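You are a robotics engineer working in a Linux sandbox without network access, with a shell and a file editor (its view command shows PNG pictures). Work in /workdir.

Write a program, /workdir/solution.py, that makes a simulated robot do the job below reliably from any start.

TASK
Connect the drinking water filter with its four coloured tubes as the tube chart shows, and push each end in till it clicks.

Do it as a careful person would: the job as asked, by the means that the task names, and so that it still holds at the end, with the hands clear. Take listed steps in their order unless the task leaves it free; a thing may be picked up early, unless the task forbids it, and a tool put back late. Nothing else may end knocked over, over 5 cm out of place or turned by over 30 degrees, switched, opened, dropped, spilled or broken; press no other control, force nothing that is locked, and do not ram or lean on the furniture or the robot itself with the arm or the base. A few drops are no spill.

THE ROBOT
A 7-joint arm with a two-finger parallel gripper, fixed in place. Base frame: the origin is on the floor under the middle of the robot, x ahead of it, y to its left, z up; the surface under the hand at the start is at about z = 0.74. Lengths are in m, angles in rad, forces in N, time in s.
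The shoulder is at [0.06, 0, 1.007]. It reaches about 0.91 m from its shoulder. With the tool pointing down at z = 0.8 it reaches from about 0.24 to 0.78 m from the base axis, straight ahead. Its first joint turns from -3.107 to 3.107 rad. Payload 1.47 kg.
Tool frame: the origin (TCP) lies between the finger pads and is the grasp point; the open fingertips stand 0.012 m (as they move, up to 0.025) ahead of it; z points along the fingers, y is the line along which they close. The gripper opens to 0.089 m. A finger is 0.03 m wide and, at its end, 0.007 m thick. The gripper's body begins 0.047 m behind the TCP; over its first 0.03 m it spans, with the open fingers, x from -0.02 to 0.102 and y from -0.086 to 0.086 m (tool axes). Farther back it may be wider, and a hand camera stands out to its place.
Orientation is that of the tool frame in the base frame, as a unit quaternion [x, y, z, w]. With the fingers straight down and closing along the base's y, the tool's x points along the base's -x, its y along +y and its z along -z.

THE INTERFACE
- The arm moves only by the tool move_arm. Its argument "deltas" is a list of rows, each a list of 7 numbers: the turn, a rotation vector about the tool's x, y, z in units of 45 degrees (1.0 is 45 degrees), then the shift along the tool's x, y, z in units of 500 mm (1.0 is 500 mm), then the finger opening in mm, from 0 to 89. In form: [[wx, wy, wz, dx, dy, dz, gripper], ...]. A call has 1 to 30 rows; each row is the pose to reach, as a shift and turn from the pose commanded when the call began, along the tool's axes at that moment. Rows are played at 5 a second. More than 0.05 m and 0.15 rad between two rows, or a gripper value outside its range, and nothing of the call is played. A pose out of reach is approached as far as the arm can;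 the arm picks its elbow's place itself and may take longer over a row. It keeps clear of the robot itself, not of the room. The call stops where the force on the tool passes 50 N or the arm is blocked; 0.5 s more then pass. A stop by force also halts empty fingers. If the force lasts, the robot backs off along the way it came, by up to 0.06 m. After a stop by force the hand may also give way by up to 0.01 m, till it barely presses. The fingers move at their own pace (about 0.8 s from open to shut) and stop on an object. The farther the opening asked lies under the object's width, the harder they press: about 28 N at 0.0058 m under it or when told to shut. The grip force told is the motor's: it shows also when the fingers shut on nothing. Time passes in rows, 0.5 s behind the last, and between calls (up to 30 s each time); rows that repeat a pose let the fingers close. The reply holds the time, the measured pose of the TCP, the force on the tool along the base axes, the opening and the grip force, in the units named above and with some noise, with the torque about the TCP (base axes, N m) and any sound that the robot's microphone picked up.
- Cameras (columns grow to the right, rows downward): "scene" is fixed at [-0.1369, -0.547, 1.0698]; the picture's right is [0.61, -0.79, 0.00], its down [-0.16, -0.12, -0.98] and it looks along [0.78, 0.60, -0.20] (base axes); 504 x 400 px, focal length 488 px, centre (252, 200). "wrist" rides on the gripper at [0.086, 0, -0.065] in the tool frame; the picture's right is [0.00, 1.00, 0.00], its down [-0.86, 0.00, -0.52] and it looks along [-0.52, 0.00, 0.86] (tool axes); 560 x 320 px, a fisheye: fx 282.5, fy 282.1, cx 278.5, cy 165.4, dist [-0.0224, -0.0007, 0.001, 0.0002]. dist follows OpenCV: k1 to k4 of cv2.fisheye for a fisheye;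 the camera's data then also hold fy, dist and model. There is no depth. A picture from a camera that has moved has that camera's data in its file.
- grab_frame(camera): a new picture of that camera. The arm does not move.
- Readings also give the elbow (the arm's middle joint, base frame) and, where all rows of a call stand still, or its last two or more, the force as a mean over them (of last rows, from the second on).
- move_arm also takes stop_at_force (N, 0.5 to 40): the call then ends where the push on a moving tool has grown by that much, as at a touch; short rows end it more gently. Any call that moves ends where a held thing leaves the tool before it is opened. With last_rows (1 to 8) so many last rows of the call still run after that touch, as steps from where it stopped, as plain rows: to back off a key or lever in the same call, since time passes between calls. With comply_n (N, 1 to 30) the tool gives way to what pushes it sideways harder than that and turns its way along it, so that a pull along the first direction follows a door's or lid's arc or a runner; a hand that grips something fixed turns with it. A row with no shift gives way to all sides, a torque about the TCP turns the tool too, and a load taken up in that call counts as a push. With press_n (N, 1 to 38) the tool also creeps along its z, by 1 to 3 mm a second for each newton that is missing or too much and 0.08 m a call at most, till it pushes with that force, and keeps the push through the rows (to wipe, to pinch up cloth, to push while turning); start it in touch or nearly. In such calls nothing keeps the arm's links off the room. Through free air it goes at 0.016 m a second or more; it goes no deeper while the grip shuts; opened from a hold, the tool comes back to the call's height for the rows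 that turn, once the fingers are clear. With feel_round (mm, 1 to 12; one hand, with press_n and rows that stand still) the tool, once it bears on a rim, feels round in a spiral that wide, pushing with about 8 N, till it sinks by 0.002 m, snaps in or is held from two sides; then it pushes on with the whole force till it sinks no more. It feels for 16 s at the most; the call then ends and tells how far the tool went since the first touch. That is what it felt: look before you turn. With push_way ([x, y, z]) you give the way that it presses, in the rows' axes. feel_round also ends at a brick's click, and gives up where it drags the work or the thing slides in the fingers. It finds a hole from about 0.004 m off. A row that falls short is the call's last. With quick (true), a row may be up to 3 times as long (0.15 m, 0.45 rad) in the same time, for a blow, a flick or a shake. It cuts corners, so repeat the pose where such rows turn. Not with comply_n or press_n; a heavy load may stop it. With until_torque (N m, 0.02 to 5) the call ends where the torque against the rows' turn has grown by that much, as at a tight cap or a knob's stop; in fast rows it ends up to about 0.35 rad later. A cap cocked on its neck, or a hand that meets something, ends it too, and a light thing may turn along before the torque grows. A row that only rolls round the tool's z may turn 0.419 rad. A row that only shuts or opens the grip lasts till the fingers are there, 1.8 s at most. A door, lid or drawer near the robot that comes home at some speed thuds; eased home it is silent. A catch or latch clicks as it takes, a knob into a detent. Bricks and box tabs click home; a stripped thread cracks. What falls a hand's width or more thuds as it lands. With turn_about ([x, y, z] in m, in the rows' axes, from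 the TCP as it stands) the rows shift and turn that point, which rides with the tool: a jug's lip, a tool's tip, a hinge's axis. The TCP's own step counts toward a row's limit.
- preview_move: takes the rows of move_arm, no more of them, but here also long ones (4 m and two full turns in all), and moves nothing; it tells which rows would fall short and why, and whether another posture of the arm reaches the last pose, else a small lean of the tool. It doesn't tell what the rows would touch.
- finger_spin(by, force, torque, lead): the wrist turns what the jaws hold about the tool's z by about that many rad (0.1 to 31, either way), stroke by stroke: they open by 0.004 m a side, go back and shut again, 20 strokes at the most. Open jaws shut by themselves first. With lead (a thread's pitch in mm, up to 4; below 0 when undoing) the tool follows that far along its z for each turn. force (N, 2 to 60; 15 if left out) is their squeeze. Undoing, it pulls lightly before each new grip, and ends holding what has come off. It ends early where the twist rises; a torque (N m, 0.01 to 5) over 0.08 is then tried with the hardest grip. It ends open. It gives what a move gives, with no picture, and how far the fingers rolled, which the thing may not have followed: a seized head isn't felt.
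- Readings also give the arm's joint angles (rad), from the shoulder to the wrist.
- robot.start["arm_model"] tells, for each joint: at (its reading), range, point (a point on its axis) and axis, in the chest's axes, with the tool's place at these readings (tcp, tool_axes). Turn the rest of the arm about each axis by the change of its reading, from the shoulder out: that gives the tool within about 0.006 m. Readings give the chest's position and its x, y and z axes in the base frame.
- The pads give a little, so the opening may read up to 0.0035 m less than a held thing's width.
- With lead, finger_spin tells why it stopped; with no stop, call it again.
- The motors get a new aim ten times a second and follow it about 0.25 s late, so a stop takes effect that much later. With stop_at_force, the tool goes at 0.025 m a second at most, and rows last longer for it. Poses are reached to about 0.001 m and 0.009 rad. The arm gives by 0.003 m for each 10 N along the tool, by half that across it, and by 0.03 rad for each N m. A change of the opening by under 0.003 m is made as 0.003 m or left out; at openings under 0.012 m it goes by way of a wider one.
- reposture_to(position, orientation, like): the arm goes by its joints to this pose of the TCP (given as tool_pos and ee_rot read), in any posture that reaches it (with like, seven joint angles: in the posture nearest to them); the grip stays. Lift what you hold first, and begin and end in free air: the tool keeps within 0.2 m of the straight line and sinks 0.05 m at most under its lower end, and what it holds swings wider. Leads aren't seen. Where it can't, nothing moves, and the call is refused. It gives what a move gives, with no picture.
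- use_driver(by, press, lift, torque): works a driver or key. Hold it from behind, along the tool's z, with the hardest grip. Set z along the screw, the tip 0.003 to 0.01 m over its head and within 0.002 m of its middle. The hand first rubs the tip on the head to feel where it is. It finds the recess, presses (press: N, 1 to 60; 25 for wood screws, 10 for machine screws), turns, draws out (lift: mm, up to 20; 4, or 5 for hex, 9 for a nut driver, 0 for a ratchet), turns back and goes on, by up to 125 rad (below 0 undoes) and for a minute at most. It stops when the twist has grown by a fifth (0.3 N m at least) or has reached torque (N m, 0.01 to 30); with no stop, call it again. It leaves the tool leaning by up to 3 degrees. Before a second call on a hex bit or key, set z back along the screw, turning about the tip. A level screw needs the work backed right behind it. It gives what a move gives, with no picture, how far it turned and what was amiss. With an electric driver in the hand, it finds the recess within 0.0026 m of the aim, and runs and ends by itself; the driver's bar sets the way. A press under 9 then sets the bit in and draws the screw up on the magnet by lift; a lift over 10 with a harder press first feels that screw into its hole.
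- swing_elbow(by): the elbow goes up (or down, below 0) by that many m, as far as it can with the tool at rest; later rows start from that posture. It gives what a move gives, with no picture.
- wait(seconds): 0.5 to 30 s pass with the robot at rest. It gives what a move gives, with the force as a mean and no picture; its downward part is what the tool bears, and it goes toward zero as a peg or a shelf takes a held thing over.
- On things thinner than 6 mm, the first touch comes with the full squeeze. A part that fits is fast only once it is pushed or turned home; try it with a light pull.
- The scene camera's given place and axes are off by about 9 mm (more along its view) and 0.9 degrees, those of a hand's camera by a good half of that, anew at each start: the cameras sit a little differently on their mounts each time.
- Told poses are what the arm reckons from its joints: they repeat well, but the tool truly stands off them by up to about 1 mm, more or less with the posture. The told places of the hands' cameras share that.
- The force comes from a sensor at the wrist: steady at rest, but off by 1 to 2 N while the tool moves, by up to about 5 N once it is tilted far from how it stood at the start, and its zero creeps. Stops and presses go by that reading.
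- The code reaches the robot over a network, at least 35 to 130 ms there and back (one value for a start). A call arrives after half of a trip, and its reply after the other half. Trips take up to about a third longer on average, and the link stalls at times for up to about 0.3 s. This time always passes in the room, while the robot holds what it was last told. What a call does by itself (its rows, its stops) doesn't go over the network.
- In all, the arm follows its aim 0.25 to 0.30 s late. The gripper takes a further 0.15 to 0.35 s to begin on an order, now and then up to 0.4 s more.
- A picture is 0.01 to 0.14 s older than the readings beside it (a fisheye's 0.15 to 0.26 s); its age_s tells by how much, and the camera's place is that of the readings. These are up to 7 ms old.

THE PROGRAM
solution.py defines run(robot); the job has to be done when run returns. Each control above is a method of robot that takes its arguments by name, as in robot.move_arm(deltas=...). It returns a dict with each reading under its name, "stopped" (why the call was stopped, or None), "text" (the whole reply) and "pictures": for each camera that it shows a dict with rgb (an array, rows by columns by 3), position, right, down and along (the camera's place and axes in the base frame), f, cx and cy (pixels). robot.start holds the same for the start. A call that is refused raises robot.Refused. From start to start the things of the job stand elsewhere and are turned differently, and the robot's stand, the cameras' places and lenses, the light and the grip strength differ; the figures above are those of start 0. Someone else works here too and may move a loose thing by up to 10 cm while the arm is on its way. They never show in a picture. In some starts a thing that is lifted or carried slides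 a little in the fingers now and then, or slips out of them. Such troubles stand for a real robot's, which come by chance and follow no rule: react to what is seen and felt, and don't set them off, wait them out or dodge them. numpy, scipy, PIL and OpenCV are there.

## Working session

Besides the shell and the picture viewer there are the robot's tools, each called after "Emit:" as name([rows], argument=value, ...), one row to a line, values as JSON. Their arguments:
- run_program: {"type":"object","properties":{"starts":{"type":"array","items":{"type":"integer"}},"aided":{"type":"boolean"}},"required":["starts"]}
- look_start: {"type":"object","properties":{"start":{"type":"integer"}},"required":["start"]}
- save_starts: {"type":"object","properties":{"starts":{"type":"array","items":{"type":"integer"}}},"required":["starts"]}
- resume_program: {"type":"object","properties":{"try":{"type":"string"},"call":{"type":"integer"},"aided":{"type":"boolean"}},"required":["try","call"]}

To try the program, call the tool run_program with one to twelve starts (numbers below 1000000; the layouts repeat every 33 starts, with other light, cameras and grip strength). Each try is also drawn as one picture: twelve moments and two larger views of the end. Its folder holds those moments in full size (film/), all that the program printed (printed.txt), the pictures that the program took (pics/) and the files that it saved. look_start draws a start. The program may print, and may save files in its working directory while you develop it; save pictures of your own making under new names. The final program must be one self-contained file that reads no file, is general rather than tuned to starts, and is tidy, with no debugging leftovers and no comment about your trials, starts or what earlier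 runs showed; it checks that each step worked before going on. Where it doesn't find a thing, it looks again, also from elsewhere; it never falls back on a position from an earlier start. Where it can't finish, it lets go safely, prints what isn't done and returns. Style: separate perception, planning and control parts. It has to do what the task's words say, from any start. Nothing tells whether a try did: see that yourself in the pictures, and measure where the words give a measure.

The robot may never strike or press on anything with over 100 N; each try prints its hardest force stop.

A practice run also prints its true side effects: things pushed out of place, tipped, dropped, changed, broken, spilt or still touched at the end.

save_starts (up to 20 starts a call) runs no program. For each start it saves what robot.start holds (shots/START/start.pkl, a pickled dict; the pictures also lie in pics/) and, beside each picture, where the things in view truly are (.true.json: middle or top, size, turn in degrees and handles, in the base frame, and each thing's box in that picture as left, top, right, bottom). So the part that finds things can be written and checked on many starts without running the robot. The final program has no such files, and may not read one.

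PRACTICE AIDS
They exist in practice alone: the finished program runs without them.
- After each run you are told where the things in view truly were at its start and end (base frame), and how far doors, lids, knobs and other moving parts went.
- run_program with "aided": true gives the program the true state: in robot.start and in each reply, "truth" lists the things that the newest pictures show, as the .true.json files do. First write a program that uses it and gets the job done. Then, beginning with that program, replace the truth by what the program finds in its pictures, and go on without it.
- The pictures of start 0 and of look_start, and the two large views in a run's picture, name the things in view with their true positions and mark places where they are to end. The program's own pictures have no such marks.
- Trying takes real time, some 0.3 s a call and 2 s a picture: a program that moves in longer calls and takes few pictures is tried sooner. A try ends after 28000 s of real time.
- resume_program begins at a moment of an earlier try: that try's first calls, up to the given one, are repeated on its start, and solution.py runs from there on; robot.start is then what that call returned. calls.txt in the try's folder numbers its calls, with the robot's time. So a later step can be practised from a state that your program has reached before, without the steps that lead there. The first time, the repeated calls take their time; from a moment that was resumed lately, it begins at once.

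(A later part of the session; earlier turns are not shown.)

```bash
cd /workdir && ls -la . src dev && cat build.sh mklib.sh && cat src/a_head.py src/b_view.py src/c_filter.py
```

```text
.:
total 192
drwxr-xr-x  9 agent agent  4096 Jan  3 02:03 .
drwxr-xr-x 22 root  root   4096 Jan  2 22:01 ..
-rw-r--r--  1 agent agent   220 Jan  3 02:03 build.sh
drwxr-xr-x  2 agent agent  4096 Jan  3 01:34 dev
-rw-r--r--  1 agent agent 42046 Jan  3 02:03 lib.py
-rw-r--r--  1 agent agent  1280 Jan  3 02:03 mklib.sh
-rw-r--r--  1 agent agent   534 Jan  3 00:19 mont.py
-rw-r--r--  1 agent agent   343 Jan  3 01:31 ov.py
drwxr-xr-x  2 agent agent  4096 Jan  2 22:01 pics
-rw-r--r--  1 agent agent   612 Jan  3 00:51 pk.py
drwxr-xr-x 10 agent agent  4096 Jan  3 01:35 runs
drwxr-xr-x 38 agent agent  4096 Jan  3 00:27 shots
-rw-r--r--  1 agent agent 33252 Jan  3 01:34 solution.py
drwxr-xr-x  2 agent agent  4096 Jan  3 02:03 src
drwxr-xr-x  3 agent agent  4096 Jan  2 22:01 start0
-rw-r--r--  1 agent agent   717 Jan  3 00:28 summ.py
-rw-r--r--  1 agent agent   615 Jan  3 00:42 t1.py
-rw-r--r--  1 agent agent  1303 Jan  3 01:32 t10.py
-rw-r--r--  1 agent agent   193 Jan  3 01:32 t11.py
-rw-r--r--  1 agent agent   797 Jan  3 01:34 t12.py
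-rw-r--r--  1 agent agent  1109 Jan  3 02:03 t13.py
-rw-r--r--  1 agent agent  2192 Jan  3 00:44 t2.py
-rw-r--r--  1 agent agent  1079 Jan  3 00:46 t3.py
-rw-r--r--  1 agent agent  1222 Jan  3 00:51 t4.py
-rw-r--r--  1 agent agent  1284 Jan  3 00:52 t5.py
-rw-r--r--  1 agent agent  2485 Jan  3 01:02 t6.py
-rw-r--r--  1 agent agent  1044 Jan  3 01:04 t7.py
-rw-r--r--  1 agent agent   644 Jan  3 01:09 t8.py
-rw-r--r--  1 agent agent  2022 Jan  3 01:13 t9.py
drwxr-xr-x  2 agent agent  4096 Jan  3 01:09 viz

dev:
total 48
drwxr-xr-x 2 agent agent 4096 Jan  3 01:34 .
drwxr-xr-x 9 agent agent 4096 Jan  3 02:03 ..
-rw-r--r-- 1 agent agent 3867 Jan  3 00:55 arm2.py
-rw-r--r-- 1 agent agent 1844 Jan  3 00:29 base.py
-rw-r--r-- 1 agent agent 1798 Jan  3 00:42 cam.py
-rw-r--r-- 1 agent agent 1978 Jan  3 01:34 common.py
-rw-r--r-- 1 agent agent 1590 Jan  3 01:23 dbg.py
-rw-r--r-- 1 agent agent 1153 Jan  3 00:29 e1.py
-rw-r--r-- 1 agent agent 1480 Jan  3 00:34 e2.py
-rw-r--r-- 1 agent agent 1262 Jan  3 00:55 e3.py
-rw-r--r-- 1 agent agent 2194 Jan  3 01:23 e4.py
-rw-r--r-- 1 agent agent 1439 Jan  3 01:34 e5.py

src:
total 64
drwxr-xr-x 2 agent agent  4096 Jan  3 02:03 .
drwxr-xr-x 9 agent agent  4096 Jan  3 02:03 ..
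-rw-r--r-- 1 agent agent  3531 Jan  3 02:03 a_head.py
-rw-r--r-- 1 agent agent  3771 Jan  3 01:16 b_view.py
-rw-r--r-- 1 agent agent  5970 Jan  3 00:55 c_filter.py
-rw-r--r-- 1 agent agent  1209 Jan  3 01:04 d_colour.py
-rw-r--r-- 1 agent agent  6796 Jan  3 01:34 e_ends.py
-rw-r--r-- 1 agent agent  4775 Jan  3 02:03 g_geom.py
-rw-r--r-- 1 agent agent  3254 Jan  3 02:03 h_room.py
-rw-r--r-- 1 agent agent 10032 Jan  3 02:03 i_plan.py
-rw-r--r-- 1 agent agent  2221 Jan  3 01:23 k_arm.py
#!/bin/sh
# build.sh exp.py : dev experiment
cat src/a_head.py src/b_view.py src/c_filter.py src/d_colour.py src/e_ends.py src/g_geom.py src/h_room.py src/i_plan.py src/k_arm.py dev/dbg.py dev/common.py $1 > solution.py
cat src/a_head.py src/b_view.py src/c_filter.py src/d_colour.py src/e_ends.py src/g_geom.py src/h_room.py src/i_plan.py dev/dbg.py > lib.py
cat >> lib.py <<'F'
def load(f):
    d=pickle.load(open(f,'rb')); v=View(d['pic'],d['mount'],d['cast']); b=hand_balls(d['w'])[:28]; v.hide(d['p']+b[:,:3]@d['R'].T,b[:,3]); DBG['truth']=d['truth']; v.d=d; return v
def near(p,d): return lambda q:(np.linalg.norm(q-p,axis=1)<d)&(q[:,2]>0.742)
def overlay(views,ends,col,out='viz/a.png',half=40,k=4):
    rows=[]
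    for e in ends:
        row=[]
        for v in views:
            c=v.project(e.middle).astype(int); uv=(np.mgrid[0:2*half*k,0:2*half*k].transpose(2,1,0)+0.5)/k-0.5-half+c
            im=cv2.remap(v.rgb[...,::-1].copy(),*uv.astype(np.float32).transpose(2,0,1),cv2.INTER_CUBIC); im=(255*(im/255.)**0.7).astype(np.uint8)
            sh=cv2.remap(v.share(col),*uv.astype(np.float32).transpose(2,0,1),cv2.INTER_LINEAR)
            m=draw_end(e,v.place,v.ray(uv.reshape(-1,2)),1e-5)[0].reshape(uv.shape[:2])
            for mm,cc in((sh,(255,0,255)),(m,(255,255,0))): cv2.drawContours(im,cv2.findContours((mm>0.5).astype(np.uint8),cv2.RETR_LIST,cv2.CHAIN_APPROX_NONE)[0],-1,cc,1)
            row.append(im)
        rows.append(np.hstack(row))
    cv2.imwrite(out,np.vstack(rows))
F
import itertools
from collections import namedtuple

import cv2
import numpy as np
from scipy.optimize import least_squares
from scipy.spatial import cKDTree
from scipy.spatial.transform import Rotation

UP = np.array([0.0, 0.0, 1.0])
TABLE_Z = 0.74

# The tube chart. `aside` and `drop` tell where the free end hangs when the other is held stem down.
Tube = namedtuple("Tube", "colour ports length aside drop")
TUBES = (Tube("yellow", ("SEDIMENT OUT", "CARBON IN"), 0.38, 0.068, 0.137),
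         Tube("green", ("CARBON OUT", "POLISH IN"), 0.38, 0.068, 0.137),
         Tube("red", ("SUPPLY", "SEDIMENT IN"), 0.28, 0.034, 0.021),
         Tube("blue", ("POLISH OUT", "TAP"), 0.28, 0.034, 0.021))

PORTS = {
    "SUPPLY": (-0.072, 0.185), "POLISH IN": (-0.072, 0.125), "CARBON IN": (0.0, 0.125),
    "SEDIMENT IN": (0.072, 0.125), "POLISH OUT": (-0.072, -0.125), "CARBON OUT": (0.0, -0.125),
    "SEDIMENT OUT": (0.072, -0.125), "TAP": (0.072, -0.185),
}
PORT_HEIGHT, BOARD_HEIGHT = 0.0763, 0.012
SLEEVE_LENGTH, SLEEVE_RADIUS, STEM_LENGTH = 0.025, 0.008, 0.016
# Front, back (along the axis, from the sleeve's front), radius, and whether it is coloured.
END_PARTS = ((STEM_LENGTH, 0.0, 0.0033, 0), (0.0, -SLEEVE_LENGTH, SLEEVE_RADIUS, 1),
             (-SLEEVE_LENGTH, -0.0285, 0.0055, 0), (-0.0285, -0.0325, 0.0043, 0), (-0.0325, -0.1, 0.0032, 1))
LYING_HEIGHT = 0.0074
MIN_MATCH = 0.55
OPENING, APPROACH = 0.031, 0.04
# Angles between a held end and the fingers, in degrees, with what each costs.
AIR_LEANS = {25: 0.4, 32: 0.0, 39: 0.2, 45: 0.4, 52: 1.2}
TABLE_LEANS = {32: 0.3, 39: 0.0, 45: 0.2, 53: 1.2}
MOVING_LEANS = {45: 0.6, 65: 0.3, 85: 0.0, 105: 0.3}
PADS, FINGERS = 18, 28
CARRY_Z = 1.06
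STRETCH = (0.25, 0.632)
MAX_TWIST = np.radians(170)
SHOULDER = np.array([0.06, 0.0, 1.007])
CAMERA_AT = np.array([0.086, 0.0, -0.065])
CAMERA_PITCH = np.radians(31.2)


def unit(v):
    v = np.asarray(v, float)
    return v / (np.linalg.norm(v, axis=-1, keepdims=True) + 1e-12)


def wrap(angle):
    return (angle + np.pi) % (2 * np.pi) - np.pi


def heading(azimuth):
    return np.array([np.cos(azimuth), np.sin(azimuth), 0.0])


def azimuth_of(vector):
    return np.arctan2(vector[1], vector[0])


def turn(vector):
    return Rotation.from_rotvec(vector).as_matrix()


def hand_frame(azimuth, pitch=0.0, roll=0.0):
    """Tool axes with the camera towards `azimuth`; a positive pitch raises the camera."""
    return Rotation.from_euler("ZYX", [azimuth, -pitch, np.pi + roll]).as_matrix()


def hand_angles(frame):
    azimuth, pitch, roll = Rotation.from_matrix(frame).as_euler("ZYX")
    return np.array([azimuth, -pitch, wrap(roll - np.pi)])



def hand_balls(opening):
    """The hand as balls (x, y, z, radius) in the tool frame; the pads come first, then the links."""
    pads = [(x, side * (opening / 2 + 0.0035), z, 0.0035)
            for side in (-1, 1) for x in (-0.0115, 0.0, 0.0115) for z in (0.0215, 0.012, 0.002)]
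    links = [(x, side * (opening / 2 + y), z, radius) for side in (-1, 1) for x, y, z, radius in (
        (-0.008, 0.007, -0.009, 0.008), (0.008, 0.007, -0.009, 0.008), (0.0, 0.011, -0.025, 0.016),
        (0.0, 0.02, -0.042, 0.016), (0.0, 0.036, -0.058, 0.017))]
    body = [(0.0, y, z, radius) for y in (-0.018, 0.018) for z, radius in ((-0.08, 0.032), (-0.115, 0.039))]
    wrist = [(0.0, 0.0, z, 0.05) for z in (-0.16, -0.205, -0.25)]
    camera = [(0.095, 0.0, -0.08, 0.024), (0.072, 0.0, -0.1, 0.013), (0.052, 0.0, -0.117, 0.013)]
    return np.array(pads + links + body + wrist + camera)

class View:
    """One picture with its camera's pose, corrected for the error of the camera's mount."""

    def __init__(self, picture, mount=np.zeros(6), cast=np.ones(3)):
        self.rgb, self.cast = picture["rgb"], cast
        self.clear = np.ones(self.rgb.shape[:2], np.uint8)
        self.shares, self.thicknesses = {}, {}
        left, _, right = np.linalg.svd(np.column_stack([picture[k] for k in ("right", "down", "along")]))
        self.told_axes, self.told_place = left @ right, np.array(picture["position"], float)
        self.focal = np.array([picture["f"], picture.get("fy", picture["f"])])
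        self.centre = np.array([picture["cx"], picture["cy"]])
        self.dist = picture.get("dist")
        self.remount(mount)

    def remount(self, mount):
        self.place = self.told_place + self.told_axes @ mount[:3]
        self.axes = self.told_axes @ turn(mount[3:])

    def _stretch(self, angle):
        a2, k = angle * angle, self.dist
        return 1 + a2 * (k[0] + a2 * (k[1] + a2 * (k[2] + a2 * k[3])))

    def project(self, points):
        q = (np.asarray(points) - self.place) @ self.axes
        if self.dist is None:
            return q[..., :2] / np.maximum(q[..., 2:], 1e-3) * self.focal + self.centre
        radius = np.hypot(q[..., 0], q[..., 1]) + 1e-12
        angle = np.arctan2(radius, q[..., 2])
        return q[..., :2] * (angle * self._stretch(angle) / radius)[..., None] * self.focal + self.centre

    def ray(self, pixels):
        m = (np.asarray(pixels, float) - self.centre) / self.focal
        if self.dist is None:
            return unit(np.concatenate([m, np.ones_like(m[..., :1])], -1)) @ self.axes.T
        radius = np.linalg.norm(m, axis=-1) + 1e-12
        angle = radius
        for _ in range(6):
            angle = radius / self._stretch(angle)
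        local = np.concatenate([m * (np.sin(angle) / radius)[..., None], np.cos(angle)[..., None]], -1)
        return local @ self.axes.T

    def on_level(self, pixels, z):
        ray = self.ray(pixels)
        return self.place + ray * ((z - self.place[2]) / np.minimum(ray[..., 2], -1e-3))[..., None]

    def sample(self, points, image=None):
        """The picture's values where a 2-d array of points is seen."""
        uv = self.project(points).astype(np.float32)
        return cv2.remap(self.rgb if image is None else image, uv[..., 0], uv[..., 1], cv2.INTER_LINEAR)

    def plan(self, xs, ys, z, image=None):
        """The picture as a map of the level z."""
        x, y = np.meshgrid(xs, ys, indexing="ij")
        return self.sample(np.stack([x, y, np.full_like(x, z)], -1), image)


    def hide(self, centres, radii):
        """Mark what balls in front of the camera cover."""
        for uv, centre, radius in zip(self.project(centres), centres, radii):
            size = 1.2 * self.focal[0] * radius / np.linalg.norm(centre - self.place)
            cv2.circle(self.clear, (int(uv[0]), int(uv[1])), int(size) + 2, 0, -1)

    def shows(self, pixels):
        inside = np.all((pixels >= 0) & (pixels < self.clear.shape[::-1]), axis=1)
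        inside[inside] = self.clear[pixels[inside, 1], pixels[inside, 0]] > 0
        return inside

    def share(self, colour):
        if colour not in self.shares:
            self.shares[colour] = colour_share(cv2.GaussianBlur(self.rgb.astype(np.float32), (0, 0), 0.7) / self.cast, colour)
        return self.shares[colour]

    def thickness(self, colour):
        """Each pixel's distance from the edge of a colour."""
        if colour not in self.thicknesses:
            mask = cv2.medianBlur((self.share(colour) > 0.5).astype(np.uint8), 3)
            self.thicknesses[colour] = cv2.distanceTransform(mask, cv2.DIST_L2, cv2.DIST_MASK_PRECISE)
        return self.thicknesses[colour]

class Filter:
    """Where the filter stands: middle of the port tops, and turn about the vertical."""

    def __init__(self, pose):
        self.pose = np.array(pose, float)
        self.axes = turn(UP * self.pose[3])
        self.table_z = self.pose[2] - PORT_HEIGHT

    def port(self, name):
        return self.pose[:3] + self.axes[:, :2] @ PORTS[name]

    def to_local(self, points):
        """Points in the filter's axes, with z counted from the table."""
        return (points - [self.pose[0], self.pose[1], self.table_z]) @ self.axes

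    def to_base(self, points):
        return np.asarray(points) @ self.axes.T + [self.pose[0], self.pose[1], self.table_z]


def ring_response(grey, step):
    """How well each place of a map matches a port's bullseye; its glinting middle is left out."""
    half = int(0.0098 / step)
    radius = np.hypot(*np.mgrid[-half:half + 1, -half:half + 1]) * step
    pattern = np.where((radius < 0.0038) | ((radius > 0.0058) & (radius < 0.0082)), 0.3, 1.0)
    pattern = cv2.GaussianBlur(pattern.astype(np.float32), (0, 0), 0.0005 / step)
    mask = ((radius > 0.004) & (radius < 0.0094)).astype(np.float32)
    pattern = (pattern - pattern[mask > 0].mean()) * mask
    mean = cv2.filter2D(grey, -1, mask / mask.sum())
    spread = cv2.filter2D(grey * grey, -1, mask / mask.sum()) - mean * mean
    return cv2.filter2D(grey, -1, pattern) / np.sqrt((np.maximum(spread, 0) + 9) * mask.sum() * (pattern ** 2).sum())


def find_ring(view, near, reach):
    """Pixel of the bullseye within `reach` of a point, or None."""
    if unit(view.place - near)[2] < 0.5:
        return None
    step, rim = 0.0004, 25
    grid = np.arange(-int(reach / step) - rim, int(reach / step) + rim + 1) * step
    grey = view.plan(near[0] + grid, near[1] + grid, near[2]).astype(np.float32).mean(-1)
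    score = ring_response(grey, step)
    inner = score[rim:-rim, rim:-rim]
    i, j = np.array(np.unravel_index(inner.argmax(), inner.shape)) + rim
    if score[i, j] < 0.68 or score[i, j] < score[i - 1:i + 2, j - 1:j + 2].max():
        return None
    shift = [0.5 * (a - c) / (a - 2 * b + c - 1e-9) for a, b, c in (score[i - 1:i + 2, j], score[i, j - 1:j + 2])]
    return view.project(near + [grid[i] + shift[0] * step, grid[j] + shift[1] * step, 0.0])


def cartridge_pattern(yaw, step):
    """Brightness and tealness of the three cartridges seen from above, each with a mean of zero."""
    half = int(0.15 / step)
    grid = np.moveaxis(np.mgrid[-half:half + 1, -half:half + 1], 0, -1) * step @ turn(UP * yaw)[:2, :2]
    across, along = grid[..., 0], np.abs(grid[..., 1])
    inside = (np.abs(across) < 0.095) & (along < 0.112)
    bright, teal = np.full(across.shape, 0.3), np.zeros(across.shape)
    for row, label_bright, label_teal in ((-0.072, 0.55, 1.0), (0.0, 0.35, 0.0), (0.072, 0.45, -0.4)):
        body = (np.abs(across - row) < 0.025) & (along < 0.103)
        bright[body & ((along < 0.074) | (along > 0.088))] = 0.9
        label = body & (along < 0.066) & (across - row < 0.015)
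        bright[label], teal[label] = label_bright, label_teal
    layers = [(cv2.GaussianBlur(p, (0, 0), 1.0) - p[inside].mean()) * inside for p in (bright, teal)]
    return [(p / np.linalg.norm(p)).astype(np.float32) for p in layers], (inside / inside.sum()).astype(np.float32)


def search_filter(view, table_z=TABLE_Z):
    """The filter's rough place from the pattern of its cartridges, or None."""
    step = 0.003
    xs, ys = np.arange(0.15, 1.0, step), np.arange(-0.55, 0.6, step)
    picture = view.plan(xs, ys, table_z + 0.062, cv2.GaussianBlur(view.rgb, (0, 0), 1.2)).astype(np.float32)
    layers = (picture.mean(-1) / 255, (picture[..., 1] - picture[..., 0]) / (picture[..., :2].sum(-1) + 30))
    best_score, best_pose = 0.0, None
    for yaw in np.radians(np.arange(-60, 61, 3)):
        patterns, window = cartridge_pattern(yaw, step)
        score = 1.0
        for layer, pattern in zip(layers, patterns):
            spread = cv2.filter2D(layer * layer, -1, window) - cv2.filter2D(layer, -1, window) ** 2
            scale = np.sqrt((np.maximum(spread, 0) + 0.03 ** 2) * np.count_nonzero(window))
            score = score * np.maximum(cv2.filter2D(layer, -1, pattern) / scale, 0)
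        i, j = np.unravel_index(score.argmax(), score.shape)
        if score[i, j] > best_score:
            best_score, best_pose = score[i, j], [xs[i], ys[j], table_z + PORT_HEIGHT, yaw]
    print("search", round(float(best_score), 2), np.round(best_pose, 3))  #DBG
    return Filter(best_pose) if best_score > 0.2 else None


def sight_rings(views, unit_pose, reach):
    """(view, port, pixel) for each bullseye seen near where the filter's pose puts it."""
    sightings = [(view, name, find_ring(view, unit_pose.port(name), reach)) for view in views for name in PORTS]
    return [s for s in sightings if s[2] is not None]


def calibrate(views, rough):
    """Fit the hand camera's mount and the filter's pose to the bullseyes in several views."""
    x = np.concatenate([np.zeros(6), rough.pose])
    prior = np.array([0.005] * 3 + [0.009] * 3)
    for reach in (0.02, 0.006, 0.003):
        sightings = sight_rings(views, Filter(x[6:]), reach)
        if len(sightings) < 12:
            return None

        def misfit(x):
            for view in views:
                view.remount(x[:6])
            pose = Filter(x[6:])
            pixels = [view.project(pose.port(name)) - pixel for view, name, pixel in sightings]
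            return np.concatenate(pixels + [0.3 * x[:6] / prior, [0.3 * (pose.table_z - TABLE_Z) / 0.002]])

        x = least_squares(misfit, x, loss="cauchy", f_scale=1.0 if reach < 0.01 else 3.0, x_scale=0.001).x
        errors = np.linalg.norm(misfit(x)[:-7].reshape(-1, 2), axis=1)
    print("cal", len(errors), np.round(np.sqrt(np.mean(errors**2)), 2), np.round(errors.max(), 2), np.round(x[:6] * 1000, 1), np.round(x[6:], 4))  #DBG
    return (x[:6], Filter(x[6:])) if np.sum(errors < 1.0) >= 12 else None
```

```bash
cd /workdir && cat src/d_colour.py src/e_ends.py src/g_geom.py
```

```text
def white_balance(view, filter_):
    """The camera's colour cast, read off the white caps of the cartridges."""
    caps = [[(row + dx, side * y, 0.062) for y in np.linspace(0.06, 0.105, 16) for dx in (-0.01, 0.0, 0.01)]
            for row in (-0.072, 0.0, 0.072) for side in (1, -1)]
    pixels = view.sample(filter_.to_base(caps)).reshape(-1, 3).astype(float) + 1
    pixels = pixels[pixels.max(1) < 252]
    white = pixels[pixels.sum(1) >= np.percentile(pixels.sum(1), 65)]
    return np.median(white / white[:, 1:2], axis=0)


def colour_share(rgb, colour):
    """From 0 to 1: how surely white-balanced pixels have a tube's colour."""
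    logs = np.log(rgb + 5.0)
    red, blue = logs[..., 0] - logs[..., 1], logs[..., 2] - logs[..., 1]
    if colour == "red":
        margin = np.minimum(red - 0.55, red + blue - 0.15) / 0.4
    elif colour == "yellow":
        margin = np.minimum((-blue - 0.42 - 0.7 * np.maximum(red, 0.15)) / 0.3, (red + 0.12) / 0.15)
    elif colour == "green":
        margin = np.minimum((-red - 0.13) / 0.25, (0.3 * red - blue - 0.03) / 0.1)
    else:
        margin = np.minimum(blue - 0.22, blue - red - 0.3) / 0.25
    return np.clip(0.5 + margin, 0, 1).astype(np.float32)


class End:
    """A tube end: the front of its sleeve, and the way its stem points."""

    def __init__(self, shoulder, axis, match=0.0):
        self.shoulder, self.axis, self.match = np.array(shoulder, float), unit(axis), match
        self.middle = self.shoulder - self.axis * SLEEVE_LENGTH / 2


def draw_end(end, place, rays, blur, spread=0.0):
    """For rays from a place: how much they show an end's colour, and whether they pass near its outline."""
    offset = place - end.shoulder
    cos = rays @ end.axis
    sin = np.sqrt(np.maximum(1 - cos * cos, 1e-4))
    aside = np.abs(rays @ np.cross(end.axis, offset)) / sin
    along = (offset @ end.axis - (rays @ offset) * cos) / (sin * sin)

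    def inside(front, back, radius):
        bulge = np.sqrt(np.maximum(radius ** 2 - aside ** 2, 0)) * np.abs(cos)
        return np.minimum(radius - aside, np.minimum(front - along, along - back) * sin + bulge)

    colour = np.zeros(len(rays))
    for front, back, radius, coloured in END_PARTS[::-1 if (end.middle - place) @ end.axis < 0 else 1]:
        edge = spread if coloured else -spread
        colour += (coloured - colour) * np.clip(0.5 + (inside(front, back, radius) + edge) / blur, 0, 1)
    return colour, inside(0.006, -0.045, SLEEVE_RADIUS + 0.004) > 0


def patch_of(view, end, colour):
    """Rays and colour of the unhidden pixels round an end, and their spacing there."""
    pixel = np.linalg.norm(end.middle - view.place) / view.focal[0]
    stride, reach = max(1, int(0.0009 / pixel)), int(0.04 / pixel)
    uv = np.mgrid[-reach:reach + 1:stride, -reach:reach + 1:stride].reshape(2, -1).T + view.project(end.middle).astype(int)
    uv = uv[view.shows(uv)]
    rays = view.ray(uv)
    near = draw_end(end, view.place, rays, pixel)[1]
    return view.place, rays[near], view.share(colour)[uv[near, 1], uv[near, 0]], 2.2 * pixel


def overlap(end, patch):
    """From 0 to 1: how well an end explains the colour round it."""
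    place, rays, seen, blur = patch
    drawn = draw_end(end, place, rays, blur)[0]
    return np.minimum(drawn, seen).sum() / (np.maximum(drawn, seen).sum() + 5)


def fit_end(views, guess, colour, level=None):
    """The end that best explains the views; with a level, one that lies flat with its axis at that height."""
    end = guess
    for widen in (3.0, 1.5, 1.0):
        patches = [patch_of(view, end, colour) for view in views]
        across = np.linalg.svd(end.axis[None])[2][1:]
        start = end

        def moved(x):
            axis = unit(start.axis + x[3:5] @ across / 0.02)
            return End(start.middle + x[:3] + axis * SLEEVE_LENGTH / 2, axis)

        def misfit(x):
            trial = moved(x)
            terms = [draw_end(trial, place, rays, blur * widen, x[5])[0] - seen for place, rays, seen, blur in patches]
            flat = [] if level is None else [(trial.middle[2] - level) / 0.0001, trial.axis[2] / 0.005]
            return np.concatenate(terms + [flat, x / 0.01, [x[5] / 0.001]])

        end = moved(least_squares(misfit, np.zeros(6), jac=lambda x: slopes(misfit, x), x_scale=0.001,
                                  max_nfev=12, ftol=1e-3).x)
    end.match = float(np.mean([overlap(end, patch_of(view, end, colour)) for view in views]))
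    return end


def slopes(function, x, step=5e-5):
    here = function(x)
    return np.column_stack([(function(x + shift) - here) / step for shift in np.eye(len(x)) * step])


def sleeve_likeness(view, colour, points):
    """From 0 to 1: whether the colour is as thick as a sleeve where the points are seen; nan where hidden."""
    uv = np.rint(view.project(points)).astype(int)
    shown = view.shows(uv)
    uv[~shown] = 0
    radius = view.thickness(colour)[uv[:, 1], uv[:, 0]] * np.linalg.norm(points - view.place, axis=1) / view.focal[0]
    return np.where(shown, np.clip(np.minimum(radius - 0.004, 0.017 - radius) / 0.004, 0, 1), np.nan)


def thick_spots(view, colour):
    """Pixels where a colour is locally at its thickest."""
    thickness = view.thickness(colour)
    peaks = (thickness >= 2.5) & (thickness >= cv2.dilate(thickness, np.ones((5, 5))))
    return np.argwhere(peaks)[:, ::-1]


def best_apart(points, scores, gap, count):
    """The best of some points that lie a gap apart."""
    chosen = []
    while len(chosen) < count and len(points):
        chosen.append(points[scores.argmax()])
        far = np.linalg.norm(points - chosen[-1], axis=1) > gap
        points, scores = points[far], scores[far]
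    return chosen


def likely_axes(views, colour, spot, axes):
    """The ways a stem may point from a spot: colour runs on behind it as a tube, and stops ahead."""
    offsets = np.array([-0.042, -0.036, -0.03, -0.025, -0.008, 0.008, 0.021, 0.027])
    weights = np.array([0.5, 1.0, 1.0, 1.0, 1.0, 1.0, -0.7, -0.7])
    points = spot + axes[:, None] * offsets[:, None]
    score = sum(view.sample(points, cv2.GaussianBlur(view.share(colour), (0, 0), 2.0)) @ weights for view in views)
    return best_apart(axes, score, 0.4, 3)


def ends_at(views, colour, spots, axes, level=None):
    """The ends that fit at these spots, the best first."""
    ends = []
    for spot in spots:
        seeing = [view for view in views if view.shows(np.rint(view.project(spot[None])).astype(int))[0]]
        ends += [fit_end(seeing, End(spot + axis * SLEEVE_LENGTH / 2, axis), colour, level)
                 for axis in likely_axes(seeing, colour, spot, axes)]
    distinct = []
    for end in sorted(ends, key=lambda end: -end.match):
        if end.match > MIN_MATCH and all(np.linalg.norm(end.middle - e.middle) > 0.015 for e in distinct):
            distinct.append(end)
    return distinct


def find_lying_ends(view, colour, level, allowed):
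    """Ends that lie flat at a level, from one view."""
    points = view.on_level(thick_spots(view, colour), level)
    points = points[allowed(points)]
    likeness = np.nan_to_num(sleeve_likeness(view, colour, points))
    spots = best_apart(points[likeness > 0.3], likeness[likeness > 0.3], 0.016, 6)
    return ends_at([view], colour, spots, np.array([heading(a) for a in np.arange(0, 6.28, 0.07)]), level)


def find_ends(views, colour, allowed):
    """Ends in any posture, from two or more views."""
    depths = np.geomspace(0.06, 0.6, 180)
    points = np.concatenate([(view.place + view.ray(thick_spots(view, colour))[:, None] * depths[:, None]).reshape(-1, 3)
                             for view in views])
    points = points[allowed(points)]
    likeness = np.array([sleeve_likeness(view, colour, points) for view in views])
    score = np.nansum(likeness - 0.35, axis=0)
    axes = unit([v for v in itertools.product(range(-8, 9), repeat=3) if np.abs(v).max() == 8])
    return ends_at(views, colour, best_apart(points[score > 0.7], score[score > 0.7], 0.016, 6), axes)

class Pose:
    """A place of the TCP with the hand's azimuth (not wrapped, as the wrist has stops), pitch and roll."""

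    def __init__(self, position, angles):
        self.position, self.angles = np.array(position, float), np.array([*angles, 0.0][:3], float)
        self.frame = hand_frame(*self.angles)

    @staticmethod
    def holding(point, target, angles):
        """The pose that puts a point of the tool frame on a target."""
        pose = Pose(target, angles)
        pose.position -= pose.frame @ point
        return pose

    def at(self, points):
        return self.position + np.asarray(points) @ self.frame.T

    def shifted(self, shift):
        return Pose(self.position + shift, self.angles)

    def backed(self, distance):
        return self.shifted(-distance * self.frame[:, 2])

    def same_as(self, other):
        return np.allclose(self.position, other.position) and np.allclose(self.angles, other.angles)

    def towards(self, goal, step=0.04, turn_step=0.12):
        """Evenly spaced poses on the way to a goal."""
        shift, swing = goal.position - self.position, goal.angles - self.angles
        count = int(max(1, np.ceil(np.linalg.norm(shift) / step), np.ceil(np.abs(swing).sum() / turn_step)))
        return [Pose(self.position + shift * k / count, self.angles + swing * k / count) for k in range(1, count + 1)]

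    def bearing(self):
        return azimuth_of(self.position - SHOULDER)

    def stretch(self):
        """How far the wrist is from the shoulder."""
        back = SHOULDER - self.at([0.0, 0.0, -0.247])
        along = back @ self.frame[:, 2]
        return np.hypot(along, np.sqrt(max(back @ back - along ** 2, 0)) - 0.076)

    def strain(self):
        """0 for a pose that is easily reached, up to 1 at the arm's limits, infinite beyond."""
        stretch, twist = self.stretch(), abs(self.angles[0] - self.bearing())
        if not STRETCH[0] <= stretch <= STRETCH[1] or twist > MAX_TWIST + 0.02:
            return np.inf
        return max(0.0, (stretch - 0.58) / 0.05, (twist - 2.6) / 0.5)

    def unwound(self):
        """The same pose, with its azimuth within the wrist's stops."""
        twist = np.clip(wrap(self.angles[0] - self.bearing()), -MAX_TWIST, MAX_TWIST)
        return Pose(self.position, [self.bearing() + twist, *self.angles[1:]])

    def in_reach(self):
        """The nearest pose towards or away from the shoulder that the arm reaches."""
        pose = self
        for _ in range(6):
            excess = pose.stretch() - np.clip(pose.stretch(), *STRETCH)
            if excess:
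                pose = pose.shifted(-1.1 * excess * heading(pose.bearing()))
        return pose


def viewpoint(target, distance, azimuth, tilt):
    """The pose from which the hand camera sees a target above the fingers, looking `tilt` off the vertical."""
    sight = CAMERA_PITCH - 0.14
    return Pose.holding(CAMERA_AT + distance * np.array([-np.sin(sight), 0.0, np.cos(sight)]), target, [azimuth, sight - tilt])


class Hold:
    """How an end sits in the fingers: its shoulder and axis in the tool frame."""

    def __init__(self, shoulder, lean):
        self.shoulder, self.lean = np.array(shoulder, float), lean
        self.axis = np.array([np.sin(lean), 0.0, np.cos(lean)])
        self.back = np.array([np.cos(lean), 0.0, -np.sin(lean)])

    @staticmethod
    def planned(lean, depth):
        """The fingers' corners reach `depth` past the axis and stay clear of the port when the end is home."""
        hold = Hold([-0.015, 0.0, 0.025], lean)
        hold.shoulder += depth * hold.back + ((depth + 0.0066) * np.tan(lean) + 0.003) * hold.axis
        return hold

    @staticmethod
    def taken(pose, end):
        """The hold after the fingers have centred an end at this pose."""
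        middle, axis = (end.middle - pose.position) @ pose.frame * [1, 0, 1], unit(end.axis @ pose.frame * [1, 0, 1])
        return Hold(middle + axis * SLEEVE_LENGTH / 2, np.arctan2(axis[0], axis[2]))

    def on(self, end, side):
        """The pose that holds an end so, with the hand towards `side` of it."""
        back = unit(side - end.axis * (side @ end.axis))
        frame = (np.outer(end.axis, self.axis) + np.outer(back, self.back)
                 + np.outer(np.cross(end.axis, back), np.cross(self.axis, self.back)))
        angles = Pose(end.shoulder - frame @ self.shoulder, hand_angles(frame)).unwound().angles
        return Pose.holding(self.shoulder - self.axis * SLEEVE_LENGTH / 2, end.middle, angles)

    def upright(self, shoulder, azimuth):
        """The pose that holds the end stem down."""
        return Pose.holding(self.shoulder, shoulder, [azimuth, -self.lean])

    def end(self, pose):
        return End(pose.at(self.shoulder), pose.frame @ self.axis)
```

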